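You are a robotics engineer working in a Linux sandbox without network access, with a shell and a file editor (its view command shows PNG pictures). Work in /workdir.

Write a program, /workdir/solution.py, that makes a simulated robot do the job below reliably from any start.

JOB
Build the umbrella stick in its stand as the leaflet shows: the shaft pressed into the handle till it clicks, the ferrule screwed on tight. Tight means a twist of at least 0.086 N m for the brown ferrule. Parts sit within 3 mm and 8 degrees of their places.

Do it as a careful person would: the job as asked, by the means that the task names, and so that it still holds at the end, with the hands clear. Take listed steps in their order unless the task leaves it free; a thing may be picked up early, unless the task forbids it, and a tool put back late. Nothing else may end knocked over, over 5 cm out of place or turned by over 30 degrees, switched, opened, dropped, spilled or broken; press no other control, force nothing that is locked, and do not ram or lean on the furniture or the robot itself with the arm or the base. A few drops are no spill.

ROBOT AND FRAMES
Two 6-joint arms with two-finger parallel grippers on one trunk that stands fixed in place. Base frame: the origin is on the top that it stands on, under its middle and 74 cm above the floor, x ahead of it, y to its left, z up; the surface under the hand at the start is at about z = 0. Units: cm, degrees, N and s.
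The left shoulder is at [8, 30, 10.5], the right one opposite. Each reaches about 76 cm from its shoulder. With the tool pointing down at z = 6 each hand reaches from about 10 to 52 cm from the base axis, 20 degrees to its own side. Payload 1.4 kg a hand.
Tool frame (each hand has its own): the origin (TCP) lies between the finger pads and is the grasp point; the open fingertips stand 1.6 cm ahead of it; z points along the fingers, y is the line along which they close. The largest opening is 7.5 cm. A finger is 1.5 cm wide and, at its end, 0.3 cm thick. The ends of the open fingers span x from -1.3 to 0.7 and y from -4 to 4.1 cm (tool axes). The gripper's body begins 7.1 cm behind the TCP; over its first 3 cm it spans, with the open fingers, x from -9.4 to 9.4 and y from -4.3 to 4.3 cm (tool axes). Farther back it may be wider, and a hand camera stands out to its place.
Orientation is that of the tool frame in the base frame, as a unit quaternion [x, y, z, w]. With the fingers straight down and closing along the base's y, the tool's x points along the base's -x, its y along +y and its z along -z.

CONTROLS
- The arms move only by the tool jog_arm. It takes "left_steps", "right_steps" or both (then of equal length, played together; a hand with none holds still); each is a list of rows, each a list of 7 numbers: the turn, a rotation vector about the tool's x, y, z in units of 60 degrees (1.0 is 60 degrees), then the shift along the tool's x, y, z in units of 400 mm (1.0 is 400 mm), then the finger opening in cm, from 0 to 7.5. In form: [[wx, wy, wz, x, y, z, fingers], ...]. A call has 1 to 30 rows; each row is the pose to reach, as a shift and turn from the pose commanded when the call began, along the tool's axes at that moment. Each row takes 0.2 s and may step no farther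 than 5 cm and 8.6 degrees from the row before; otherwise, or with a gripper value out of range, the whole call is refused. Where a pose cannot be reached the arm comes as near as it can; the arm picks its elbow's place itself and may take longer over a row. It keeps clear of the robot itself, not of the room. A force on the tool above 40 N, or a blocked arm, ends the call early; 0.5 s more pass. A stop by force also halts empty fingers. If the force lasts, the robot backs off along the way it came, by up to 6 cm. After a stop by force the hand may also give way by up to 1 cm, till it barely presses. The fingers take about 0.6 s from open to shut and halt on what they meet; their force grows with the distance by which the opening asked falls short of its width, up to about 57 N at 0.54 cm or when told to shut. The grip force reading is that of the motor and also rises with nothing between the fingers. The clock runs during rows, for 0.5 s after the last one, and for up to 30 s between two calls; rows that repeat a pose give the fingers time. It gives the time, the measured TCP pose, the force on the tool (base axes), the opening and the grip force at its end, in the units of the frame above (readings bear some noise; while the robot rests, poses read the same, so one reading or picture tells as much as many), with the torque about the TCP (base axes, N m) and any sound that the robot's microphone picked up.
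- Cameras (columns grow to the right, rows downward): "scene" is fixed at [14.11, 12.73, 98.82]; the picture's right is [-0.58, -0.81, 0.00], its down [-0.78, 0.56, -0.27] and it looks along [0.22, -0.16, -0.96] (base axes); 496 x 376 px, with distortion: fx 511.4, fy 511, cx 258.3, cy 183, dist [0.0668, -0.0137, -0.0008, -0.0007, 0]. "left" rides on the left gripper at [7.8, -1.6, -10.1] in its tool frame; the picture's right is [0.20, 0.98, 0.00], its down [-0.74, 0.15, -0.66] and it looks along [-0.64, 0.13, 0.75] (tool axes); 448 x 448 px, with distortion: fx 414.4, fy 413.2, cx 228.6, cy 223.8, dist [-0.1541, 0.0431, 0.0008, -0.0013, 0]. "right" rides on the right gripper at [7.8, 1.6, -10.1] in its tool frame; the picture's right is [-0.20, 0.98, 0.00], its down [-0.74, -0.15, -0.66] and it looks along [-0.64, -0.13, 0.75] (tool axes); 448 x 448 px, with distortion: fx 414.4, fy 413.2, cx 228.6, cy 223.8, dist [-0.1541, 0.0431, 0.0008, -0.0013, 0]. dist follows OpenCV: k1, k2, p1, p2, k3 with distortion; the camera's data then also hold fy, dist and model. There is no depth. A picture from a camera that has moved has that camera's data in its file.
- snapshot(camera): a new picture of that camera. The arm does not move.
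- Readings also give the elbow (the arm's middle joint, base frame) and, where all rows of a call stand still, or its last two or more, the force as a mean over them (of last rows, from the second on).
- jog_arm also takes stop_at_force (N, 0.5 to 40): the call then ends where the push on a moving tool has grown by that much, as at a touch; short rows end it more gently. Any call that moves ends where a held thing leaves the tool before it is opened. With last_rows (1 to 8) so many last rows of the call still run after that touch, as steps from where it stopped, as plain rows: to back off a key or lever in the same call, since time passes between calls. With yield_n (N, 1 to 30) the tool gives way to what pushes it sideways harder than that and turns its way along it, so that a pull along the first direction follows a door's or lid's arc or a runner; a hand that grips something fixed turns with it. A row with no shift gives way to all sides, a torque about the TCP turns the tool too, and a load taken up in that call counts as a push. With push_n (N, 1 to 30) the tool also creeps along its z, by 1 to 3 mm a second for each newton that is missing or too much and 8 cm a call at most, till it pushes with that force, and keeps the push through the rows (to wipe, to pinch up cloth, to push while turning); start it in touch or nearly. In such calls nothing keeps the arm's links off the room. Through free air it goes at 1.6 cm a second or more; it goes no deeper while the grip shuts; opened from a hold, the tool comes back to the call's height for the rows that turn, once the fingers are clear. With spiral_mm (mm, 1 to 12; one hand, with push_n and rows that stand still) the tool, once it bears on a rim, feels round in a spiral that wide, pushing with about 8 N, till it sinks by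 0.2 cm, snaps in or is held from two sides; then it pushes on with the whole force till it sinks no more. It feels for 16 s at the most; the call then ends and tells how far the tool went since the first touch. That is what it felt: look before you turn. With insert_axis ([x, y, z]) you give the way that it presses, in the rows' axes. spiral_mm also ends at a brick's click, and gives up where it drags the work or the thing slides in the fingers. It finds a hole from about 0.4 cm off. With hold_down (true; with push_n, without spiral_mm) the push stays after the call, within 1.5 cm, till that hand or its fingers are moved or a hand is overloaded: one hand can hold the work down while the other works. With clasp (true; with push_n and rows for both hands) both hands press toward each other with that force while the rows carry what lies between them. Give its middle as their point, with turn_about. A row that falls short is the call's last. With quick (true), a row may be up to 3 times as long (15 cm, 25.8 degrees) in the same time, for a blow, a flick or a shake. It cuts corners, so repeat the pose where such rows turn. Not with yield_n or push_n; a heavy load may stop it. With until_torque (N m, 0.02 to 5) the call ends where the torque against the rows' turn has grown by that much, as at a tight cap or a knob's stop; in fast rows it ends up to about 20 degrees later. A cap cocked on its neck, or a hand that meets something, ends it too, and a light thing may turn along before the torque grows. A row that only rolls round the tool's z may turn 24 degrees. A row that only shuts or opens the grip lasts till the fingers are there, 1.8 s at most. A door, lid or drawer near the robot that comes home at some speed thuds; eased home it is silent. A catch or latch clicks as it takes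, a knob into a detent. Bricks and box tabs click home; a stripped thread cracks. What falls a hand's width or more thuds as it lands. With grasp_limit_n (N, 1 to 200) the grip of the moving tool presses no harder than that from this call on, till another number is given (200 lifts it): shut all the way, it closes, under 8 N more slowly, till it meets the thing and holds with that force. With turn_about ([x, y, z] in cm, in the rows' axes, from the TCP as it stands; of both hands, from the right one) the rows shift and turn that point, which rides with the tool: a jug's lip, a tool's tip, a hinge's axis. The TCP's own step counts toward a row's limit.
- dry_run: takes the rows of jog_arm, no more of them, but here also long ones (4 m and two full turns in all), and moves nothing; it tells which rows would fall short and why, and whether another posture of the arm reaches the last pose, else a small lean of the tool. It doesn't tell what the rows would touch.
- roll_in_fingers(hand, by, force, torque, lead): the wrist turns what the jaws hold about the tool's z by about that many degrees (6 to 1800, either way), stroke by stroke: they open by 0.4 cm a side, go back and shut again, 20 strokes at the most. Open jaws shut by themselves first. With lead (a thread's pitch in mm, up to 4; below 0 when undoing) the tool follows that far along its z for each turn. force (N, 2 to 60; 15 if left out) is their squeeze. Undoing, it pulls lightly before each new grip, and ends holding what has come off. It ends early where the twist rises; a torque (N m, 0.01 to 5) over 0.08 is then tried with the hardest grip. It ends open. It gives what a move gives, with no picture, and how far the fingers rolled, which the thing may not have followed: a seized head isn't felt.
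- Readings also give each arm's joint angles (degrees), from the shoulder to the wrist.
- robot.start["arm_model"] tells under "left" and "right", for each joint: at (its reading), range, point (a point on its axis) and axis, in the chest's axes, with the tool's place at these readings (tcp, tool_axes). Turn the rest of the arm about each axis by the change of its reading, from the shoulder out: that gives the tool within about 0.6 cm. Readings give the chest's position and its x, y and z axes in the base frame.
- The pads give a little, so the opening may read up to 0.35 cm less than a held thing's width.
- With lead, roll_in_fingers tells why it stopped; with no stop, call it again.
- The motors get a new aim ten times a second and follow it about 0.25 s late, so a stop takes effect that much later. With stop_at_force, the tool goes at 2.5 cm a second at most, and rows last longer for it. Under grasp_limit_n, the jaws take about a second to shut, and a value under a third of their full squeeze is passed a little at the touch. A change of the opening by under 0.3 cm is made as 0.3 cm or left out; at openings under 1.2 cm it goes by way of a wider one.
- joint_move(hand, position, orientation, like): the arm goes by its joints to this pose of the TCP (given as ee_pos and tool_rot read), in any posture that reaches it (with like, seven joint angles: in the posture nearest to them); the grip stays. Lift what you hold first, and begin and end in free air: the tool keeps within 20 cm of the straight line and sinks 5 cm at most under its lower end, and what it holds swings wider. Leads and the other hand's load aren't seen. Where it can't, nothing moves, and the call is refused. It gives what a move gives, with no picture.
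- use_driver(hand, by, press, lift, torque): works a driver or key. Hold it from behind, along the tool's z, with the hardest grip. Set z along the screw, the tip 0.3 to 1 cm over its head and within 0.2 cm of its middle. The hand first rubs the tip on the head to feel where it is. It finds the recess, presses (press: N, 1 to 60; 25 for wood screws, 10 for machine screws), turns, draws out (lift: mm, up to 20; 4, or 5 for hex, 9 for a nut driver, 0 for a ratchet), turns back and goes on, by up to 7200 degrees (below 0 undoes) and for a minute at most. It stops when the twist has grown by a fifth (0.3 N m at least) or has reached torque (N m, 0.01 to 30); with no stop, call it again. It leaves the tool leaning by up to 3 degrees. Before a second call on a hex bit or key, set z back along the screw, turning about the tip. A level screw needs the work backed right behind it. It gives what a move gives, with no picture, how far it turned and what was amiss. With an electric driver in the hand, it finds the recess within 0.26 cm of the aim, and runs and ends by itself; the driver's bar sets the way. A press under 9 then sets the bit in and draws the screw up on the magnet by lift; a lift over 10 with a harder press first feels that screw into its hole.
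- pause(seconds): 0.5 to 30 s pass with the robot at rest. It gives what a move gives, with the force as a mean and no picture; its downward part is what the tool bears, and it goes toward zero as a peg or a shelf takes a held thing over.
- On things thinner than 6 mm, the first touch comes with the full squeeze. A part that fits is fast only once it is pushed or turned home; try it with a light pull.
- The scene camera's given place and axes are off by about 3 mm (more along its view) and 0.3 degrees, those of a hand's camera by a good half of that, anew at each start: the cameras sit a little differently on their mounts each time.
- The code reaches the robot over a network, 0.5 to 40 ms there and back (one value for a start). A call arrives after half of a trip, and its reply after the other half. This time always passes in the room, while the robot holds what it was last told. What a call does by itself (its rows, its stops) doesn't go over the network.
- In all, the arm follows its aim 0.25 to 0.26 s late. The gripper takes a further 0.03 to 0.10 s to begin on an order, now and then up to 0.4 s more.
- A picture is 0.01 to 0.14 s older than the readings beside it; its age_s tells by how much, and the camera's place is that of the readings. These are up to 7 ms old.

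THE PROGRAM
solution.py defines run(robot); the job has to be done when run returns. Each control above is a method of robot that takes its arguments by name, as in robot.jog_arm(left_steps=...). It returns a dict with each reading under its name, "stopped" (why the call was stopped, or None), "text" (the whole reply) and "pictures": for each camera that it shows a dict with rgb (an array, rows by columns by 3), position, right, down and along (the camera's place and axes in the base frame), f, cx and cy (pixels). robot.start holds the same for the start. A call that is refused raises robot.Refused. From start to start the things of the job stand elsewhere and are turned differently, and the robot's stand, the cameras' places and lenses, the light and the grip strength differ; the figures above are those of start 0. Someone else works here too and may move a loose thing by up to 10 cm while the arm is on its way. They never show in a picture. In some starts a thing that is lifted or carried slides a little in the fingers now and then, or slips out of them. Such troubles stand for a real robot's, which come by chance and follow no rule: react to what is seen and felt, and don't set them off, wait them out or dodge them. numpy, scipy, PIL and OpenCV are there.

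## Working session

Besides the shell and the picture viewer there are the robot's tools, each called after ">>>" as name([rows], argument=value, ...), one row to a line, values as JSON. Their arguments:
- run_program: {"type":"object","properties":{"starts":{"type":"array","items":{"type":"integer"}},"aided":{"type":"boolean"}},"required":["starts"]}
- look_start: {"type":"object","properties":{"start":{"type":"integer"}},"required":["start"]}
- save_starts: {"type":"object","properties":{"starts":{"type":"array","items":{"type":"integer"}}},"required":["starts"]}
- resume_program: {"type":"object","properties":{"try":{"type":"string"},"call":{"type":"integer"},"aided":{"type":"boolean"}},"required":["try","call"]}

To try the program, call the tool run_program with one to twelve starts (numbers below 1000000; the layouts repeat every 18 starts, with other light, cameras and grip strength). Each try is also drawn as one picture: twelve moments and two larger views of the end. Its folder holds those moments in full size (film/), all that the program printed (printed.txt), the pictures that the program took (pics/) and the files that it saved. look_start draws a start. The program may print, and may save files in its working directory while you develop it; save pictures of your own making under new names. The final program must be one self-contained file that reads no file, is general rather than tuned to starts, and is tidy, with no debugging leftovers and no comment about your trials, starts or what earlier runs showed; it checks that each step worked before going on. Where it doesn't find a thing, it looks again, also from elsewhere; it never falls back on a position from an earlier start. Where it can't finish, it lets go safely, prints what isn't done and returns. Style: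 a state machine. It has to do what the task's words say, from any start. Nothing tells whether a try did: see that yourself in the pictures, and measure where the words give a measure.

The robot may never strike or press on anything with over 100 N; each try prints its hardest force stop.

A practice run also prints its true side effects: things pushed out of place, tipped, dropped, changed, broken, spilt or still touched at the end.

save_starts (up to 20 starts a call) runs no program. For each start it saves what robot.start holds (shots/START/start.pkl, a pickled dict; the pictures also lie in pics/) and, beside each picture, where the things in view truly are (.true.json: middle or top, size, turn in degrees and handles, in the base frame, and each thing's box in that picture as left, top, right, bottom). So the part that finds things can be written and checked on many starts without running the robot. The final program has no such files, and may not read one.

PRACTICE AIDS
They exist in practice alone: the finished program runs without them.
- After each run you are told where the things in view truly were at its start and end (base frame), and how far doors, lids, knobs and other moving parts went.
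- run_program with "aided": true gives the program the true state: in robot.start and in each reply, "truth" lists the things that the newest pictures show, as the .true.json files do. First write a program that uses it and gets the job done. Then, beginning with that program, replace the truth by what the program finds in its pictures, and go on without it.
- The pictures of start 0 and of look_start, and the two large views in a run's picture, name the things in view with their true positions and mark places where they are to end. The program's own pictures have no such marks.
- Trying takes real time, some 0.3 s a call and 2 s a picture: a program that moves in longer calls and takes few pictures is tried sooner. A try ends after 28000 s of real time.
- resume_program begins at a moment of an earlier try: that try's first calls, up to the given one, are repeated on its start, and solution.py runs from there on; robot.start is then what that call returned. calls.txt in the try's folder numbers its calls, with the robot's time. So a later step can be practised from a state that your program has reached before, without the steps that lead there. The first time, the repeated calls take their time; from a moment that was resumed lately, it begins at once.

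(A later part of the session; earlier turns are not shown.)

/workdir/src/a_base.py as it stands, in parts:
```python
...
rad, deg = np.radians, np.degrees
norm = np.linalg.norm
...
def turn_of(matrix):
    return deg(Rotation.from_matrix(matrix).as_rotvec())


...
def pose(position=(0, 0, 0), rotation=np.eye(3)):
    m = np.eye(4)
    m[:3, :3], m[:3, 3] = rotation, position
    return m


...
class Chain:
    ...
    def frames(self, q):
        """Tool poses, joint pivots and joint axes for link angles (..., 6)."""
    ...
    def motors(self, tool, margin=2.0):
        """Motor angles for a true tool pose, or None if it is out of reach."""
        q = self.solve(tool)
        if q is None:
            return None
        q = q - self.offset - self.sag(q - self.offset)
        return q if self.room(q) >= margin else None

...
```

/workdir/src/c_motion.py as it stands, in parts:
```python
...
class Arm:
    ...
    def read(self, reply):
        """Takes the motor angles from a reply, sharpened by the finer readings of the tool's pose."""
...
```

```bash
cd /workdir; ls; wc -l src/* dev/*
```

```text
dev
pics
runs
shots
solution.py
src
start0
v
  229 src/a_base.py
  305 src/c_motion.py
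   77 src/d_calib.py
   26 src/y_debug.py
   63 dev/ba.py
   62 dev/cal_test.py
   17 dev/fing.py
   34 dev/fit.py
   55 dev/kin0.py
   70 dev/kin1.py
   11 dev/lm.py
   35 dev/mock.py
   13 dev/mont.py
   17 dev/plot.py
   15 dev/t1.py
   22 dev/t2.py
   17 dev/t3.py
   32 dev/t4.py
   39 dev/t5.py
 1139 total
```

```bash
cd /workdir; cat src/a_base.py src/c_motion.py
```

```text
"""Builds the umbrella stick in its stand.

Lengths are in cm and angles in degrees. A pose is a 4 x 4 matrix; a part's own frame lies in the
middle of its foot, with z up its axis.
"""
import itertools
import time, pickle  #DBG

import cv2
import numpy as np
from scipy.spatial.transform import Rotation

rad, deg = np.radians, np.degrees
norm = np.linalg.norm
UP = np.array([0.0, 0.0, 1.0])


class Trouble(Exception):
    """A step did not work; the state machine decides what to try next."""


# ---------------------------------------------------------------------------------- geometry

def unit(v):
    v = np.asarray(v, float)
    return v / np.maximum(norm(v, axis=-1, keepdims=True), 1e-12)


def spin(axis, angle):
    """Rotation matrices about the x (0), y (1) or z (2) axis."""
    angle = rad(np.asarray(angle, float))
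    i, j = (axis + 1) % 3, (axis + 2) % 3
    m = np.zeros(angle.shape + (3, 3))
    m[..., axis, axis] = 1
    m[..., i, i] = m[..., j, j] = np.cos(angle)
    m[..., j, i] = np.sin(angle)
    m[..., i, j] = -m[..., j, i]
    return m


def turn(vector):
    return cv2.Rodrigues(rad(np.asarray(vector, float)))[0]


def turn_of(matrix):
    return deg(Rotation.from_matrix(matrix).as_rotvec())


def angle_between(a, b):
    return deg(np.arctan2(norm(np.cross(a, b)), np.dot(a, b)))


def swing(a, b):
    """The shortest rotation that takes direction a to direction b."""
    axis = np.cross(a, b)
    if norm(axis) < 1e-9:
        axis = np.cross(a, [0.6, 0.8, 0.0])
    return turn(unit(axis) * angle_between(a, b))


def heading(v):
    return deg(np.arctan2(v[1], v[0]))


def wrap(angle, period=360.0):
    return (angle + period / 2) % period - period / 2


def pose(position=(0, 0, 0), rotation=np.eye(3)):
    m = np.eye(4)
    m[:3, :3], m[:3, 3] = rotation, position
    return m


def inverse(m):
    return pose(-m[:3, :3].T @ m[:3, 3], m[:3, :3].T)


def carry(m, points):
    return np.asarray(points, float) @ m[:3, :3].T + m[:3, 3]


def moved(m, shift=(0, 0, 0), rotation=np.eye(3), about=None):
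    """The pose after a turn about a point (its own origin by default) and a shift, in base axes."""
    about = m[:3, 3] if about is None else about
    return pose(about + rotation @ (m[:3, 3] - about) + shift, rotation @ m[:3, :3])


def blend(a, b, share):
    return moved(a, (b[:3, 3] - a[:3, 3]) * share, turn(turn_of(b[:3, :3] @ a[:3, :3].T) * share))


def leaning(azimuth, lean):
    """Tool axes with the fingers leaning from straight down toward an azimuth, closing level."""
    return spin(2, azimuth) @ spin(1, 180 - lean)


# -------------------------------------------------------------------------------- kinematics

SHOULDER, UPPER_ARM, FOREARM, WRIST, HAND = 2.0, 26.4, (-6.0, 0.0, 24.5), 7.4, (4.4, 0.0, 16.62)
FLEX = np.array([0.0, 0.045, 0.09, 0.3, 1.1, 0.0])      # degrees per N m of the arm's own weight
PLAY = np.array([0.18, 0.05, 0.04, 0.055, 0.08, 0.1])   # between motor and link, either way


class Chain:
    """One arm's joints; the motors' angles differ from the links' by offsets and by flex."""

    def __init__(self, hand, start):
        model = start["arm_model"][hand]
        self.side = 1 if hand == "right" else -1
        self.base = np.round(np.add(start["chest position"], [*model["point"][0][:2], 0]), 1)
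        self.low, self.high = np.delete(np.array(model["range"]), 2, 0).T
        self.offset = np.zeros(6)

    def frames(self, q):
        """Tool poses, joint pivots and joint axes for link angles (..., 6)."""
        q, s = np.asarray(q, float), self.side
        r1 = spin(2, s * q[..., 0])
        r2 = r1 @ spin(1, q[..., 1])
        r3 = r2 @ spin(1, q[..., 2])
        r4 = r3 @ spin(1, q[..., 3])
        r6 = r4 @ spin(0, s * (q[..., 4] - 90)) @ spin(2, s * q[..., 5])
        p2 = self.base + r1[..., 0] * SHOULDER
        p3 = p2 + r2[..., 2] * UPPER_ARM
        p4 = p3 + r3 @ FOREARM
        p5 = p4 + r4[..., 2] * WRIST
        tool = np.zeros(q.shape[:-1] + (4, 4))
        tool[..., :3, :3], tool[..., :3, 3], tool[..., 3, 3] = r6, p5 + r6 @ HAND, 1
        pivots = np.stack([self.base + 0 * p2, p2, p3, p4, p5, p5], -2)
        axes = np.stack([s * r1[..., 2], r1[..., 1], r1[..., 1], r1[..., 1], s * r4[..., 0], s * r6[..., 2]], -2)
        return tool, pivots, axes

    def twists(self, q, point):
        """Shift of a point of the hand, and the hand's turn, per degree of each joint (6 x 6)."""
        _, pivots, axes = self.frames(q)
        return np.vstack([rad(np.cross(axes, point - pivots)).T, axes.T])

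    def solve(self, tool):
        """Link angles for a tool pose, or None if it is too far away."""
        w = tool[:3, 3] - tool[:3, :3] @ HAND - self.base
        m = spin(2, -heading(w)) @ tool[:3, :3]
        pitch = wrap(deg(np.arctan2(m[0, 2], m[2, 2])) - 130) + 130
        x = np.hypot(w[0], w[1]) - SHOULDER - WRIST * np.sin(rad(pitch))
        z = w[2] - WRIST * np.cos(rad(pitch))
        length = norm(FOREARM)
        cosine = (x * x + z * z - UPPER_ARM ** 2 - length ** 2) / (2 * UPPER_ARM * length)
        if abs(cosine) > 1:
            return None
        bend = np.arccos(cosine)
        q2 = deg(np.arctan2(x, z) - np.arctan2(length * np.sin(bend), UPPER_ARM + length * cosine))
        q3 = deg(bend - np.arctan2(FOREARM[0], FOREARM[2]))
        q5 = 90 - self.side * deg(np.arcsin(np.clip(m[1, 2], -1, 1)))
        return np.array([self.side * heading(w), q2, q3, pitch - q2 - q3, q5, self.side * heading(m[1, 1::-1])])

    def sag(self, q):
        tool, p, axes = self.frames(q)
        weights = np.array([0.0, 1.3, 1.0, 0.45, 0.4, 0.6]) * 0.0981
        centres = np.array([p[0], (p[1] + p[2]) / 2, (p[2] + p[3]) / 2, 0.4 * p[3] + 0.6 * p[4], p[4],
                            p[4] + 7 * tool[:3, 2]])
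        levers = np.array([weights[j:] @ (centres[j:] - p[j]) for j in range(6)])
        return FLEX * np.sum(axes * np.cross(levers, -UP), 1)

    def links(self, motors):
        return motors + self.offset + self.sag(motors)

    def tool(self, motors):
        return self.frames(self.links(motors))[0]

    def motors(self, tool, margin=2.0):
        """Motor angles for a true tool pose, or None if it is out of reach."""
        q = self.solve(tool)
        if q is None:
            return None
        q = q - self.offset - self.sag(q - self.offset)
        return q if self.room(q) >= margin else None

    def room(self, q):
        """How far the joints are from their limits and the elbow from being straight."""
        return min((q - self.low).min(), (self.high - q).min(), q[2] - 12)


# ----------------------------------------------------------------------------------- cameras

class View:
    """A picture with its lens and the pose of its camera."""

    def __init__(self, picture):
        self.rgb = np.ascontiguousarray(picture["rgb"], np.uint8)
        self.height, self.width = self.rgb.shape[:2]
        self.focal = np.array([picture["f"], picture.get("fy", picture["f"])])
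        self.centre = np.array([picture["cx"], picture["cy"]]) - 0.5
        self.lens = np.array(picture.get("dist", np.zeros(5)), float)
        axes = np.array([picture["right"], picture["down"], picture["along"]]).T
        self.pose = pose(picture["position"], Rotation.from_matrix(axes).as_matrix())

    @property
    def eye(self):
        return self.pose[:3, 3]

    def project(self, points):
        p = (np.asarray(points, float) - self.eye) @ self.pose[:3, :3]
        depth = np.maximum(p[..., 2], 0.01)
        x, y = np.clip(p[..., 0] / depth, -1.2, 1.2), np.clip(p[..., 1] / depth, -1.2, 1.2)
        k1, k2, p1, p2, k3 = self.lens
        r = x * x + y * y
        gain = 1 + r * (k1 + r * (k2 + r * k3))
        bent = [x * gain + 2 * p1 * x * y + p2 * (r + 2 * x * x), y * gain + p1 * (r + 2 * y * y) + 2 * p2 * x * y]
        return np.stack(bent, -1) * self.focal + self.centre

    def rays(self, pixels):
        """Unit directions of pixels in the camera's own axes."""
        matrix = np.array([[self.focal[0], 0, self.centre[0]], [0, self.focal[1], self.centre[1]], [0, 0, 1]])
        flat = cv2.undistortPoints(np.asarray(pixels, float).reshape(-1, 1, 2), matrix, self.lens)[:, 0]
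        return unit(np.c_[flat, np.ones(len(flat))])

    def on_level(self, pixels, z):
        rays = self.rays(pixels) @ self.pose[:3, :3].T
        return self.eye + rays * ((z - self.eye[2]) / np.minimum(rays[:, 2], -1e-3))[:, None]

    def inside(self, pixels, border=3):
        return np.all((pixels >= border) & (pixels <= np.array([self.width, self.height]) - 1 - border), -1)


def sample(image, pixels):
    """Bilinear values of an image at pixels (..., 2)."""
    flat = np.asarray(pixels, np.float32).reshape(-1, 2)
    grid = np.resize(flat, (len(flat) // 1024 + 1, 1024, 2)) if len(flat) else np.zeros((1, 1024, 2), np.float32)
    values = cv2.remap(image, grid, None, cv2.INTER_LINEAR, borderMode=cv2.BORDER_REPLICATE)
    return values.reshape((-1,) + image.shape[2:])[:len(flat)].reshape(np.shape(pixels)[:-1] + image.shape[2:])


# ------------------------------------------------------------------------------ arms in motion

OPEN = 7.5
STIFFNESS = np.array([80.0, 80.0, 80.0, 40.0, 10.0, 10.0])    # N m per radian of each motor
FRICTION = np.array([0.35, 1.0, 0.85, 1.0, 0.65, 0.7])        # degrees that a moving joint trails its aim
BREAKAWAY = np.array([0.55, 1.45, 1.2, 1.3, 0.9, 1.05])       # smallest pulse that moves a resting joint

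FINGER_BALLS = np.array([(x, radius, z, radius) for z, radius, xs in (
    (1.38, 0.22, (-0.35, 0.1, 0.5)), (0.7, 0.27, (-0.9, -0.25, 0.45)), (0.0, 0.33, (-1.5, -0.6, 0.4)),
    (-1.0, 0.5, (-2.3, -1.0, 0.25)), (-2.2, 0.7, (-3.2, -1.6, 0.0)), (-3.6, 0.95, (-4.4, -2.3, -0.2)),
    (-5.8, 1.3, (-8.3, -6.3, -4.3, -2.3, -0.5))) for x in xs])
BODY_BALLS = np.array(
    [(x, y, -8.0, 1.25) for x in (-8.6, -6.5, -4.4, -2.3, -0.3) for y in (-3.2, -1.1, 1.1, 3.2)]
    + [(-4.4, 0, z, 3.2) for z in (-11, -14, -17, -20)] + [(-8.3, 0, -9.8, 1.7), (-8.4, 0, -16.6, 3.4)])
CAMERA_BALLS = np.array([(x, 0.2 * x, -12 + 0.08 * x, 0.8) for x in (0, 1.7, 3.4, 5.1, 6.8)]
                        + [(8.7, 1.8, -11.1, 1.6)])


class Arm:
    """What is known of one arm: its readings, its aim, its friction and what it holds."""

    def __init__(self, hand, start):
        self.hand = hand
        self.chain = Chain(hand, start)
        self.mount = None
        self.slack = np.zeros(6)
        self.lag = np.array([-FRICTION, FRICTION])
        self.pulse = np.array([BREAKAWAY, BREAKAWAY])
        self.grip = OPEN
        self.load, self.in_hand = None, None
        self.q = None
        self.read(start)
        self.aim = self.q.copy()

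    def read(self, reply):
        """Takes the motor angles from a reply, sharpened by the finer readings of the tool's pose."""
        q = np.delete(np.array(reply[self.hand + "_joint angles"], float), 2)
        tool = self.chain.frames(q)[0]
        rotation = Rotation.from_quat(reply[self.hand + "_tool_rot"]).as_matrix()
        miss = np.r_[reply[self.hand + "_ee_pos"] - tool[:3, 3], turn_of(rotation @ tool[:3, :3].T), np.zeros(6)]
        weight = 1 / np.repeat([0.008, 0.06, 0.035, 0.035], 3)
        system = np.vstack([self.chain.twists(q, tool[:3, 3]), np.eye(6)])
        q += np.linalg.lstsq(system * weight[:, None], miss * weight, rcond=None)[0]
        if self.q is not None:
            self.slack = np.clip(self.slack - (q - self.q), -PLAY, PLAY)
        self.q = q
        self.opening = reply[self.hand + "_grip_width"]
        self.force = np.array(reply[self.hand + "_force"], float)

    @property
    def links(self):
        return self.chain.links(self.q) + self.slack

    @property
    def tool(self):
        return self.chain.frames(self.links)[0]

    @property
    def rest(self):
        """The aim, relative to the joints, at which friction holds them best."""
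        return self.lag.mean(0)

    def rows(self, aims, grips):
        start = inverse(self.chain.frames(self.aim)[0])
        steps = [start @ tool for tool in self.chain.frames(np.array(aims))[0]]
        return [[*map(float, turn_of(s[:3, :3]) / 60), *map(float, s[:3, 3] / 40), float(grip)]
                for s, grip in zip(steps, grips)]

    def balls(self, motors, opening=None, load=True):
        """Centres (n, m, 3) and radii (m) of balls that cover the arm; the finger balls come first."""
        motors = np.atleast_2d(motors)
        tools, p, _ = self.chain.frames(motors + self.chain.links(motors[0]) - motors[0])
        finger = FINGER_BALLS + [0, (self.opening if opening is None else opening) / 2, 0, 0]
        local = [finger, finger * [1, -1, 1, 1], BODY_BALLS, CAMERA_BALLS * [1, self.chain.side, 1, 1]]
        if load and self.load is not None:
            covering = self.load.balls
            local.append(np.c_[carry(self.in_hand, covering[:, :3]), covering[:, 3]])
        local = np.vstack(local)
        centres = local[:, :3] @ tools[:, :3, :3].transpose(0, 2, 1) + tools[:, None, :3, 3]
        links = [p[:, j] + share * (p[:, j + 1] - p[:, j]) for j in (1, 2) for share in (0.25, 0.5, 0.75, 1.0)]
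        return np.concatenate([centres, np.stack(links, 1)], 1), np.r_[local[:, 3], 4.5, 4.5, 4.5, 6, 4.5, 4.5, 4.5, 4.5]


def prism(place, half=(0.0, 0.0), radius=0.0, top=0.0):
    """An upright obstacle: a rectangle with rounded corners that reaches up to a height."""
    return [place[0, 3], place[1, 3], *unit(place[:2, 0] + 1e-9), *half, radius, top]


def prism_distance(points, prisms):
    """Distances (..., k) of points from upright obstacles; below zero inside."""
    x, y, c, s, half_x, half_y, radius, top = np.asarray(prisms, float).T
    dx, dy = points[..., :1] - x, points[..., 1:2] - y
    u, v = abs(c * dx + s * dy) - half_x, abs(c * dy - s * dx) - half_y
    side = np.hypot(np.maximum(u, 0), np.maximum(v, 0)) + np.minimum(np.maximum(u, v), 0) - radius
    over = points[..., 2:] - top
    return np.hypot(np.maximum(side, 0), np.maximum(over, 0)) + np.minimum(np.maximum(side, over), 0)


class Rig:
    """Both arms, moved through a room whose obstacles are known."""

    TRAVEL_FLOOR = 4.0

    def __init__(self, robot):
        self.robot = robot
        self.left, self.right = self.arms = [Arm(hand, robot.start) for hand in ("left", "right")]
        self.obstacles = {"robot": [prism(pose(), radius=6, top=8), prism(pose(), radius=3, top=100)]
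                          + [prism(pose(arm.chain.base), radius=5.5, top=15) for arm in self.arms]}
        self.wall = None
        self.heard = ""
        self.random = np.random.default_rng(0)

    def other(self, arm):
        return self.right if arm is self.left else self.left

    # -- talking to the robot

    def take(self, reply):
        for arm in self.arms:
            arm.read(reply)
        self.heard += " ".join(line for line in reply["text"].splitlines() if "sound" in line or "heard" in line)
        self.note(reply)  #DBG
        return reply

    def send(self, arm, aims, grips=None, **options):
        """Plays a list of motor aims, one row each."""
        grips = [arm.grip] * len(aims) if grips is None else grips
        for first in range(0, len(aims), 30):
            part = slice(first, first + 30)
            try:
                reply = self.robot.jog_arm(**{arm.hand + "_steps": arm.rows(aims[part], grips[part])}, **options)
            except self.robot.Refused as refusal:
                raise Trouble(f"a move was refused: {refusal}")
            self.take(reply)
            arm.aim, arm.grip = np.array(aims[part][-1]), grips[part][-1]
            if reply["stopped"]:
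                self.regain(arm)
                raise Trouble(f"a move was stopped: {reply['stopped']}")

    def regain(self, arm):
        """After a move that ended early, makes the aim known again by setting it to where the arm is."""
        arm.aim = arm.q.copy()
        tool = arm.chain.frames(arm.aim)[0]
        try:
            self.take(self.robot.joint_move(hand=arm.hand, position=tool[:3, 3].tolist(),
                                            orientation=Rotation.from_matrix(tool[:3, :3]).as_quat().tolist()))
        except self.robot.Refused:
            pass

    def snapshot(self, arm=None):
        camera = arm.hand if arm else "scene"
        picture = self.robot.snapshot(camera=camera)["pictures"][camera]
        view = View(picture)
        view.arm = arm
        if arm:
            if arm.mount is None:
                arm.mount = inverse(arm.chain.frames(arm.q)[0]) @ view.pose
            view.motors, view.slack, view.opening = arm.q.copy(), arm.slack.copy(), arm.opening
            view.pose = arm.tool @ arm.mount
        self.keep(view, picture)  #DBG
        return view

    # -- moving against friction

    def follow(self, arm, path, speed=2.0, learn=True, **options):
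        """Runs along a path of motor angles at `speed` cm a row, with the aim ahead by each joint's friction."""
        path = np.vstack([arm.q, path])
        dense = np.vstack([np.linspace(a, b, int(abs(b - a).max()) + 2) for a, b in zip(path, path[1:])])
        tips = arm.chain.frames(dense)[0][:, :3, 3]
        steps = np.maximum(norm(np.diff(tips, axis=0), axis=1), norm(np.diff(dense, axis=0), axis=1) * 0.6)
        length = np.r_[0, np.cumsum(steps)]
        count = int(length[-1] / speed) + 3
        pace = np.minimum(np.minimum(np.arange(count), np.arange(count)[::-1] * 0.7) + 0.6, 2.0)
        while length[-1] * pace.max() / pace.sum() > speed * 1.1:
            pace = np.insert(pace, pace.argmax(), pace.max())
        marks = np.r_[0, np.cumsum(pace)] / pace.sum() * length[-1]
        points = np.array([np.interp(marks, length, joint) for joint in dense.T]).T
        drift, aims, furthest = np.zeros(6), [], points[0]
        for point in points[1:]:
            drift = np.where(abs(point - furthest) > 0.12, np.sign(point - furthest), drift)
            furthest = np.where((point - furthest) * drift > 0, point, furthest)
            aims.append(point + np.select([drift < 0, drift > 0], arm.lag, arm.rest))
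        self.send(arm, aims + aims[-1:], **options)
        if learn:
            for j in np.flatnonzero(abs(points[-1] - points[max(-6, -len(points))]) > 1.0):
                way = int(drift[j] > 0)
                trailing = np.clip((arm.aim[j] - arm.q[j]) * drift[j], -0.3, 2.0) * drift[j]
                arm.lag[way, j] += 0.25 * (trailing - arm.lag[way, j])

    def straight(self, arm, goal, start=None):
        """Motor angles along the straight line to a tool pose, or None if some lie out of reach."""
        start = arm.chain.tool(arm.q) if start is None else start
        count = int(max(norm(goal[:3, 3] - start[:3, 3]), norm(turn_of(goal[:3, :3] @ start[:3, :3].T)) / 5)) + 1
        path = [arm.chain.motors(blend(start, goal, (k + 1) / count), 0.3) for k in range(count)]
        return None if any(q is None for q in path) else np.array(path)

    def slide(self, arm, goal, speed=0.8, **options):
        path = self.straight(arm, goal)
        if path is None:
            raise Trouble("a straight move is out of reach")
        self.follow(arm, path, speed, **options)

    def nudge(self, arm, change):
        """Moves resting joints by fractions of a degree: a short pulse of the aim breaks them loose."""
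        way, joints = (change > 0).astype(int), np.arange(6)
        size, before = np.minimum(abs(change), 0.6), arm.q
        kick = np.sign(change) * (arm.pulse[way, joints] + 1.3 * size)
        landing = before + arm.rest + change
        self.send(arm, [np.where(size > 0, landing + kick - np.sign(change) * size, landing), landing])
        gone = (arm.q - before) * np.sign(change)
        adjust = np.select([gone < 0.35 * abs(change), gone > 1.5 * abs(change) + 0.05], [0.14, -0.2], 0.0)
        arm.pulse[way, joints] = np.clip(arm.pulse[way, joints] + adjust * (size > 0), 0.4 * BREAKAWAY, 1.8 * BREAKAWAY)

    def settle(self, arm, goal, point=(0, 0, 0), within=(0.06, 0.06, 0.1, 1.0, 1.0, 1.5), tries=12):
        """Nudges the tool until a point of it lies as at the goal pose. Returns the miss in tolerances."""
        within = np.array(within)
        ease = np.array([0.25, 0.2, 0.25, 0.5, 0.6, 0.7])
        for attempt in range(tries + 1):
            tool = arm.tool
            miss = np.r_[carry(goal, point) - carry(tool, point), turn_of(goal[:3, :3] @ tool[:3, :3].T)] / within
            worst = max(norm(miss[:2]), abs(miss[2]), norm(miss[3:5]), abs(miss[5]))
            if worst <= 1 or attempt == tries:
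                self.log("settle", attempt, worst.round(1))  #DBG
                return worst
            system = arm.chain.twists(arm.links, carry(tool, point)) / within[:, None]
            change = np.zeros(6)
            for count in range(1, 7):
                options = []
                for joints in map(list, itertools.combinations(range(6), count)):
                    a = system[:, joints]
                    step = np.linalg.solve(a.T @ a + np.diag(0.01 / ease[joints] ** 2), a.T @ miss)
                    options.append((norm(miss - a @ step) + 0.1 * norm(step / ease[joints]), joints, step))
                cost, joints, step = min(options, key=lambda option: option[0])
                if norm(miss - system[:, joints] @ step) < 0.7 or count == 6:
                    change[joints] = step
                    break
            if abs(change).max() > 1.2:
                self.follow(arm, [arm.q + change], 0.5)
            else:
                self.nudge(arm, change)

    def set_grip(self, arm, opening, **options):
        self.send(arm, [arm.q + arm.rest] * 3, [opening] * 3, **options)

    # -- keeping clear

    def clearance(self, arm, motors, skip=(), floor=0.0, opening=None, load=True, partner=None):
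        """The smallest gap, for each set of motor angles, between the arm and anything else."""
        centres, radii = arm.balls(motors, opening, load)
        prisms = [p for name, group in self.obstacles.items() if name not in skip for p in group]
        reach = prism_distance(centres, prisms)
        reach[:, -8:, 2:4] = np.inf
        gaps = np.minimum(reach.min(-1), centres[..., 2] - floor)
        if self.wall is not None:
            gaps = np.minimum(gaps, centres @ self.wall[:3] - self.wall[3])
        gaps = (gaps - radii).min(1)
        other = self.other(arm)
        theirs, their_radii = other.balls(other.q if partner is None else partner)
        squares = (centres ** 2).sum(-1)[..., None] + (theirs[0] ** 2).sum(-1) - 2 * centres @ theirs[0].T
        between = np.sqrt(np.maximum(squares, 0)) - radii[:, None] - their_radii
        return np.minimum(gaps, between.min((1, 2)) - 0.5)

    def route(self, arm, goal, margin=2.0):
        """A path of motor angles to the goal that keeps clear of everything, or None."""
        ends = self.clearance(arm, [arm.q, goal], floor=self.TRAVEL_FLOOR)

        def free(a, b):
            line = np.linspace(a, b, int(abs(b - a).max() / 1.5) + 2)
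            away = np.array([abs(line - end).max(1) for end in (arm.q, goal)])
            need = np.minimum(margin, (ends[:, None] - 0.3 + 0.08 * away).min(0))
            return np.all(self.clearance(arm, line, floor=self.TRAVEL_FLOOR) >= need)

        if free(arm.q, goal):
            return [goal]
        low, high = arm.chain.low + 3, arm.chain.high - 3
        trees = [[[arm.q]], [[goal]]]
        for attempt in range(400):
            mine, theirs = trees[attempt % 2], trees[1 - attempt % 2]
            branch = mine[0 if attempt < 40 else self.random.integers(len(mine))]
            share = self.random.uniform(0, 0.6)
            point = branch[-1] + share * (theirs[0][0] - branch[-1])
            point += self.random.normal(size=6) * [10, 14, 14, 14, 4, 4] * self.random.uniform(0.4, 1.4) + [0, -10, 3, -3, 0, 0]
            point = np.clip(point, low, high)
            if not free(branch[-1], point):
                continue
            mine.append(branch + [point])
            for end in sorted(theirs, key=lambda b: abs(b[-1] - point).max())[:3]:
                if free(point, end[-1]):
                    path = mine[-1] + end[::-1] if attempt % 2 == 0 else end + mine[-1][::-1]
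                    for _ in range(3):
                        for k in range(1, len(path) - 1):
                            nearer = 0.65 * path[k] + 0.175 * (path[k - 1] + path[k + 1])
                            if free(path[k - 1], nearer) and free(nearer, path[k + 1]):
                                path[k] = nearer
                    return path[1:]
        return None

    def travel(self, arm, goal):
        """Goes through free air to a set of motor angles."""
        path = None if goal is None else self.route(arm, goal) or self.route(arm, goal, 1.0)
        if path is None:
            raise Trouble("there is no free way for the arm")
        self.follow(arm, path, 3.2)
```

```bash
cd /workdir; cat src/d_calib.py src/y_debug.py dev/t5.py dev/mock.py dev/lm.py
```

```text
# --------------------------------------------------------------------------- self-calibration

# Where the tool goes (x, y toward its own side, z) and how it is turned (azimuth inward, lean, bank, roll).
CALIBRATION_POSES = [(30, 20, 27, 35, 40, 0, 0), (40, 16, 26, 10, 45, 22, -10), (42, 4, 27, 5, 48, -15, 15),
                     (33, -3, 26, 10, 38, 10, 0), (36, 7, 15, 20, 20, -18, -12), (40, 12, 13, 40, 35, 15, 12),
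                     (27, 3, 15, 5, 15, 0, 0), (26, 10, 22, 0, 30, -20, 0), (38, 0, 17, 35, 45, 0, -15)]


def calibration_tour(rig, arm):
    side, views = arm.chain.side, []
    for x, y, z, azimuth, lean, bank, roll in CALIBRATION_POSES:
        rotation = spin(2, side * azimuth) @ spin(0, side * bank) @ spin(1, 180 - lean) @ spin(2, side * roll)
        goal = arm.chain.motors(pose([x, -side * y, z], rotation))
        for lift in (0, 4, 8, 12):
            goal = arm.chain.motors(pose([x, -side * y, z + lift], rotation @ spin(1, -1.5 * lift)))
            if goal is not None and rig.clearance(arm, goal, floor=rig.TRAVEL_FLOOR)[0] > 2:
                rig.travel(arm, goal)
                views.append(rig.snapshot(arm))
                break
    return views


def match_views(views):
    """Pairs of rays that show the same spot, for each pair of views."""
    sift, found = cv2.SIFT_create(900, contrastThreshold=0.02, enable_precise_upscale=True), []
    for view in views:
        own_hand = np.median([v.rgb.max(2) for v in views if v.arm is view.arm], 0) < 75
        mask = 1 - cv2.dilate(own_hand.astype(np.uint8), np.ones((15, 15)))
        spots, marks = sift.detectAndCompute(cv2.cvtColor(view.rgb, cv2.COLOR_RGB2GRAY), mask)
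        found.append((view.rays([spot.pt for spot in spots]), marks) if len(spots) > 20 else None)
    pairs = []
    for i, j in itertools.combinations(range(len(views)), 2):
        if found[i] is None or found[j] is None:
            continue
        best = np.array([(a.queryIdx, a.trainIdx) for a, b in cv2.BFMatcher().knnMatch(found[i][1], found[j][1], k=2)
                         if a.distance < 0.7 * b.distance])
        if len(best) >= 15:
            a, b = found[i][0][best[:, 0]], found[j][0][best[:, 1]]
            good = cv2.findEssentialMat(a[:, :2] / a[:, 2:], b[:, :2] / b[:, 2:], np.eye(3), cv2.RANSAC, 0.999, 0.0025)[1]
            if good is not None and good.sum() >= 12:
                pairs.append((i, j, a[good[:, 0] > 0], b[good[:, 0] > 0]))
    return pairs


def adjust_arms(arms, views, pairs, mount_doubt):
    """Finds the joint offsets and camera mounts with which all matched rays meet. Returns the spots."""
    doubt = np.r_[np.tile([4.0] * 6 + [mount_doubt] * 3 + [0.17] * 3, 2), np.tile(0.5 * PLAY + 0.01, len(views))]
    x, mounts = np.zeros(len(doubt)), [arm.mount for arm in arms]
    for step in range(16):
        for k, arm in enumerate(arms):
            own = x[12 * k:]
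            arm.chain.offset, arm.mount = own[:6].copy(), moved(mounts[k], own[6:9], turn(own[9:12]))
        effects = np.zeros((len(views), 6, len(x)))
        for i, view in enumerate(views):
            k, jitter, chain = 12 * arms.index(view.arm), slice(24 + 6 * i, 30 + 6 * i), view.arm.chain
            links = chain.links(view.motors) + view.slack + x[jitter]
            tool = chain.frames(links)[0]
            view.pose = tool @ view.arm.mount
            effects[i, :, k:k + 6] = effects[i, :, jitter] = chain.twists(links, view.eye)
            effects[i, :3, k + 6:k + 9] = effects[i, 3:, k + 9:k + 12] = tool[:3, :3]
        normal, slope, spots = np.diag(doubt ** -2.0), x / doubt ** 2, []
        for i, j, a, b in pairs:
            a, b, base = a @ views[i].pose[:3, :3].T, b @ views[j].pose[:3, :3].T, views[j].eye - views[i].eye
            across, turn_a, turn_b = np.cross(a, b), np.cross(a, np.cross(b, base)), np.cross(b, np.cross(base, a))
            scale = views[i].focal[0] / np.sqrt((turn_a ** 2 + turn_b ** 2).sum(1))
            miss = across @ base * scale
            weight = 1 / (1 + (miss / max(0.5, 40 * 0.6 ** step)) ** 2)
            rows = np.c_[-across, rad(turn_a), across, rad(turn_b)] * scale[:, None]
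            effect = np.vstack([effects[i], effects[j]])
            normal += effect.T @ (rows.T @ (rows * weight[:, None])) @ effect
            slope += effect.T @ (rows.T @ (miss * weight))
            depth = (np.cross(base, b) * across).sum(1) / (across ** 2).sum(1)
            spots.append((views[i].eye + a * depth[:, None])[(abs(miss) < 0.5) & (norm(across, axis=1) > 0.15)])
        x -= np.linalg.solve(normal, slope)
    return np.vstack(spots)


# DBG-BEGIN
np.set_printoptions(precision=2, suppress=True, linewidth=170)
LOG = open("log.txt", "w")
VIEWS = []
STD = ("t:", "left_", "right_", "chest", "left joints", "right joints")
def _log(self, *a):
    print(f"[{getattr(self, 'calls', 0)} {getattr(self, 'clock', 0):.0f}s]", *a, file=LOG, flush=True)
def _note(self, reply):
    self.calls = getattr(self, "calls", 0) + 1
    self.clock = reply.get("t", 0)
    extra = [l for l in reply["text"].splitlines() if not l.startswith(STD)]
    if extra or reply["stopped"]:
        self.log("REPLY", reply["stopped"], extra)
def _keep(self, view, picture):
    self.calls = getattr(self, "calls", 0) + 1
    view.index = len(VIEWS)
    VIEWS.append(dict(pic={k: v for k, v in picture.items() if k != "rgb"}, jpg=cv2.imencode(".png", view.rgb)[1], hand=view.arm.hand if view.arm else None,
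        pose=view.pose.copy(), tag=getattr(self, "tag", ""), call=self.calls,
        arms={a.hand: dict(q=a.q.copy(), slack=a.slack.copy(), opening=a.opening, offset=a.chain.offset.copy(), mount=a.mount, tool=a.tool,
                           load=a.load.name if a.load else None, in_hand=a.in_hand) for a in self.arms}))
def _dump(robot, extra=None):
    pickle.dump((robot.start, VIEWS, extra), open("views.pkl", "wb"))
Rig.log, Rig.note, Rig.keep = _log, _note, _keep
# DBG-END
def run(robot):
    rig=Rig(robot)
    T={t['name']:t for t in robot.start['truth']}
    try: body(robot,rig,T)
    finally: _dump(robot,T)
def look(rig,arm,c,dist,az,lean,opening=None):
    R=leaning(az,lean);d=(R@arm.mount[:3,:3])@unit([0,-.2,1])
    q=arm.chain.motors(pose(c-d*dist-R@arm.mount[:3,3],R))
    if q is None or rig.clearance(arm,q,floor=1.5)[0]<1: return
    rig.travel(arm,q);return rig.snapshot(arm)
def body(robot,rig,T):
    for n,t in T.items():
        if 'shell' not in n: rig.obstacles[n]=[prism(pose(t['centre']),radius=t['size'][0]*.6+.3,top=t['foot_top_z'][1])]
    for arm in rig.arms:
        p=arm.tool[:3,3];rig.follow(arm,[arm.chain.motors(pose([p[0],p[1],z],leaning(0,np.interp(z,[13,16,25],[0,14,40]))),-3) for z in np.linspace(p[2]+1,25,12)],1.5);rig.regain(arm)
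    park=lambda arm:rig.travel(arm,arm.chain.motors(pose([26,-36*arm.chain.side,27],leaning(-20*arm.chain.side,38))))
    for arm in rig.arms: park(arm)
    rig.snapshot()
    views=[];rig.tag='cal'
    for arm in rig.arms: views+=calibration_tour(rig,arm);park(arm)
    t=time.time();pairs=match_views(views);spots=adjust_arms(rig.arms,views,pairs,.17)
    rig.log(len(views),len(pairs),len(spots),time.time()-t,[a.chain.offset for a in rig.arms],[a.lag for a in rig.arms])
    T['stand']=dict(centre=[35.6,4,1])
    for arm in rig.arms:
        for n,t in T.items():
            if 'shell' in n or 'board' in n: continue
            c=np.array(t['centre'],float)
            if n!='stand' and (c[1]>5)!=(arm is rig.left) and n!='short shaft': continue
            if n=='short shaft' and arm is rig.left: continue
            rig.tag=n;az=heading(c-arm.chain.base)
            for cc,dist,da,lean in ([(c,24,0,10),(c,20,20,25),(c,22,-20,35)] if n=='stand' else [(c+[0,0,7.5],17,0,48),(c+[0,0,-7],19,0,40),(c,30,0,40)] if n=='short shaft' else [(c,17,0,8),(c,15.5,0,35)]):
                v=None
                for k in range(5):
                    v=v or look(rig,arm,cc,dist+k*1.5,az+da,lean+k*3)
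            if n not in('stand','short shaft'):
                for k in range(2):
                    g=moved(arm.tool,rig.random.normal(size=3)*.25);rig.settle(arm,g)
                rig.slide(arm,moved(arm.tool,[0,0,5]))
        park(arm);rig.log(arm.lag,arm.pulse)
import pickle,json,sys,numpy as np,os
from scipy.spatial.transform import Rotation as Rot
class Mock:
    class Refused(Exception): pass
    def __init__(s,G,n):
        s.G=G;s.start=pickle.load(open(f'/workdir/shots/{n}/start.pkl','rb'));s.start['truth']=json.load(open(f'/workdir/shots/{n}/pics/000_scene.true.json'))['things']
        s.ch={h:G['Chain'](h,s.start) for h in('left','right')};s.q={h:np.delete(s.start[h+'_joint angles'],2) for h in s.ch};s.T={h:s.ch[h].frames(s.q[h])[0] for h in s.ch};s.g={h:7.5 for h in s.ch};s.t=0
    def rep(s):
        o=dict(stopped=None,text='',t=s.t,pictures={})
        for h,c in s.ch.items():
            T=c.frames(s.q[h])[0];o.update({h+'_joint angles':np.insert(s.q[h],2,0).round(1),h+'_ee_pos':T[:3,3].round(2),h+'_tool_rot':Rot.from_matrix(T[:3,:3]).as_quat().round(3),h+'_grip_width':s.g[h],h+'_force':[0,0,0],h+'_torque':[0,0,0],h+'_grip_force':0})
        return o
    def jog_arm(s,left_steps=None,right_steps=None,**kw):
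        G=s.G
        for h,rows in(('left',left_steps),('right',right_steps)):
            if not rows: continue
            T0=s.T[h];assert len(rows)<=30
            for r in rows:
                T=T0@G['pose'](np.array(r[3:6])*40,G['turn'](np.array(r[:3])*60));D=G['inverse'](s.T[h])@T
                if np.linalg.norm(D[:3,3])>5 or np.linalg.norm(G['turn_of'](D[:3,:3]))>8.6: raise s.Refused(f'step {D[:3,3]} {G["turn_of"](D[:3,:3])}')
                s.T[h]=T;a=s.ch[h].solve(T);s.q[h]=np.clip(s.q[h],a-G['FRICTION'],a+G['FRICTION']);s.g[h]=r[6];s.t+=.2
        s.t+=.5;return s.rep()
    def joint_move(s,hand,position,orientation):
        s.T[hand]=s.G['pose'](position,Rot.from_quat(orientation).as_matrix());return s.rep()
    def snapshot(s,camera):
        p=dict(s.start['pictures'][camera])
        if camera!='scene':
            G=s.G;M=G['inverse'](s.ch[camera].frames(np.delete(s.start[camera+'_joint angles'],2))[0])@G['View'](p).pose;T=s.ch[camera].frames(s.q[camera])[0]@M
            p.update(position=T[:3,3],right=T[:3,0],down=T[:3,1],along=T[:3,2])
        return dict(pictures={camera:p})
if __name__=='__main__':
    os.makedirs('/tmp/mock',exist_ok=True);os.chdir('/tmp/mock')
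    G={};exec(compile(open('/workdir/solution.py').read(),'/workdir/solution.py','exec'),G)
    G['match_views']=lambda v:[];G['adjust_arms']=lambda *a:[]
    m=Mock(G,int(sys.argv[1]));G['run'](m);print(m.t,len(G['VIEWS']))
import pickle,cv2,numpy as np
def load(d): return pickle.load(open(d+'/log.pkl','rb'))
def up(p): return np.ascontiguousarray(p['rgb'][::-1,::-1,::-1])
def mont(ims,cols,out='v/a.png',sc=1,labels=None):
    ims=[cv2.resize(i,None,fx=sc,fy=sc,interpolation=cv2.INTER_CUBIC if sc>1 else cv2.INTER_AREA) if sc!=1 else i.copy() for i in ims]
    if labels is not None:
        for i,l in zip(ims,labels): cv2.putText(i,str(l),(3,14),0,0.45,(0,0,0),3);cv2.putText(i,str(l),(3,14),0,0.45,(0,255,255),1)
    h=max(i.shape[0] for i in ims);w=max(i.shape[1] for i in ims)
    ims=[cv2.copyMakeBorder(i,0,h-i.shape[0],0,w-i.shape[1],0) for i in ims]
    while len(ims)%cols: ims.append(np.zeros_like(ims[0]))
    cv2.imwrite(out,np.vstack([np.hstack(ims[i:i+cols]) for i in range(0,len(ims),cols)]))
```

View /workdir/start0/pics/000_scene.png

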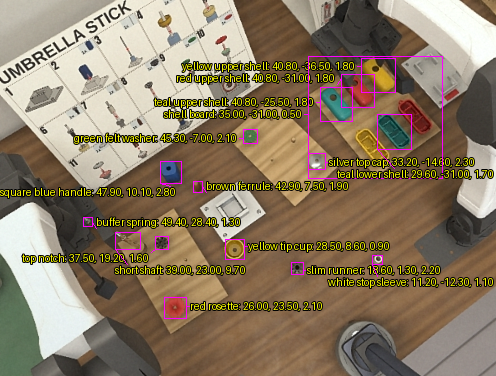

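```bash
cd /workdir; python3 - <<'E'
import re
s=open('src/c_motion.py').read()
s=s.replace("""        tips = arm.chain.frames(dense)[0][:, :3, 3]
        steps = np.maximum(norm(np.diff(tips, axis=0), axis=1), norm(np.diff(dense, axis=0), axis=1) * 0.6)
""","""        changes = np.diff(arm.chain.frames(dense)[0], axis=0)
        steps = np.max([norm(changes[:, :3, 3], axis=1), 0.55 * deg(norm(changes[:, :3, :3], axis=(1, 2))) / np.sqrt(2),
                        0.5 * norm(np.diff(dense, axis=0), axis=1)], 0)
""")
s=s.replace("""        grips = [arm.grip] * len(aims) if grips is None else grips
        for first""","""        grips = [arm.grip] * len(aims) if grips is None else grips
        rows = []
        for before, aim, grip in zip([arm.aim, *aims], aims, grips):
            a, b = arm.chain.frames([before, aim])[0]
            pieces = int(max(norm(b[:3, 3] - a[:3, 3]) / 4.7, norm(turn_of(b[:3, :3] @ a[:3, :3].T)) / 8.2)) + 1
            rows += [(between, grip) for between in np.linspace(before, aim, pieces + 1)[1:]]
        aims, grips = zip(*rows)
        for first""")
open('src/c_motion.py','w').write(s)
s=open('src/d_calib.py').read()
s=s.replace("        goal = arm.chain.motors(pose([x, -side * y, z], rotation))\n","")
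open('src/d_calib.py','w').write(s)
E
cat src/a_base.py src/c_motion.py src/d_calib.py src/y_debug.py dev/t5.py > solution.py; time python3 dev/mock.py 2; tail -5 /tmp/mock/log.txt; python3 dev/mock.py 1; cat shots/1/pics/000_scene.true.json | head -c 2500
```

```text
234.69999999999632 42
[141 216s] settle 1 0.9
[143 218s] settle 2 0.8
[151 235s] [[-0.35 -1.   -0.84 -0.99 -0.65 -0.7 ]
 [ 0.35  1.    0.84  0.99  0.64  0.69]] [[0.35 1.05 0.8  0.9  0.7  1.05]
 [0.35 1.05 0.8  0.9  0.7  1.05]]
248.19999999999584 44
{"time_s": 0.0, "things": [{"name": "square blue handle", "centre": [46.9, -0.4, 2.8], "size": [3.0, 3.0, 5.6], "yaw": 97.0, "tilt": 0, "foot_top_z": [0.0, 5.6], "box": [263, 114, 275, 130]}, {"name": "yellow tip cup", "centre": [49.1, 9.6, 0.9], "size": [3.8, 3.8, 1.8], "yaw": -48.0, "tilt": 0, "foot_top_z": [0.0, 1.8], "box": [226, 107, 240, 122]}, {"name": "buffer spring", "centre": [43.8, 7.6, 1.3], "size": [1.2, 1.2, 2.6], "yaw": 91.0, "tilt": 0, "foot_top_z": [0.0, 2.6], "box": [237, 130, 242, 137]}, {"name": "slim runner", "centre": [47.4, -8.3, 2.2], "size": [2.3, 2.3, 4.4], "yaw": 112.0, "tilt": 0, "foot_top_z": [0.0, 4.4], "box": [295, 115, 303, 127]}, {"name": "white stop sleeve", "centre": [25.6, -3.3, 1.1], "size": [1.4, 1.4, 2.2], "yaw": 94.0, "tilt": 0, "foot_top_z": [0.0, 2.2], "box": [275, 198, 280, 204]}, {"name": "top notch", "centre": [25.1, 1.6, 0.7], "size": [2.4, 2.4, 1.3], "yaw": 119.0, "tilt": 0, "foot_top_z": [0.0, 1.3], "box": [254, 198, 263, 207]}, {"name": "green felt washer", "centre": [37.4, -11.1, 2.1], "size": [2.8, 2.8, 0.3], "yaw": -96.0, "tilt": 0, "foot_top_z": [1.9, 2.2], "box": [303, 153, 314, 164]}, {"name": "red rosette", "centre": [22.2, 23.8, 2.1], "size": [3.8, 3.8, 0.3], "yaw": -84.0, "tilt": 0, "foot_top_z": [1.9, 2.2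], "box": [166, 203, 181, 218]}, {"name": "silver top cap", "centre": [23.9, -15.7, 2.3], "size": [3.2, 3.2, 0.8], "yaw": -96.0, "tilt": 0, "foot_top_z": [1.9, 2.7], "box": [318, 203, 331, 216]}, {"name": "short shaft", "centre": [35.1, 25.2, 9.7], "size": [0.8, 0.8, 17.5], "yaw": -84.0, "tilt": 0, "foot_top_z": [0.9, 18.4], "box": [154, 145, 172, 162]}, {"name": "brown ferrule", "centre": [46.1, -14.0, 1.9], "size": [1.6, 1.6, 3.8], "yaw": -28.0, "tilt": 0, "foot_top_z": [0.0, 3.8], "box": [315, 124, 323, 133]}, {"name": "red upper shell", "centre": [40.8, -31.0, 1.8], "size": [3.4, 7.8, 1.8], "yaw": -90.0, "tilt": 0, "foot_top_z": [0.9, 2.7], "box": [375, 135, 389, 163]}, {"name": "teal upper shell", "centre": [40.8, -25.5, 1.8], "size": [3.4, 7.8, 1.8], "yaw": -90.0, "tilt": 0, "foot_top_z": [0.9, 2.7], "box": [355, 134, 368, 163]}, {"name": "yellow upper shell", "centre": [40.8, -36.5, 1.8], "size": [3.4, 7.8, 1.8], "yaw": -90.0, "tilt": 0, "foot_top_z": [0.9, 2.7], "box": [396, 135, 410, 163]}, {"name": "shell board", "centre": [35.0, -31.0, 0.5], "size": [17.0, 22.0, 0.9], "yaw": -90.0, "tilt": 0, "foot_top_z": [0.0, 0.9], "box": [349, 130, 414, 212]}, {"name": "teal lower shell", "centre": [
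real	0m2.544s
user	0m2.386s
sys	0m0.213s
```

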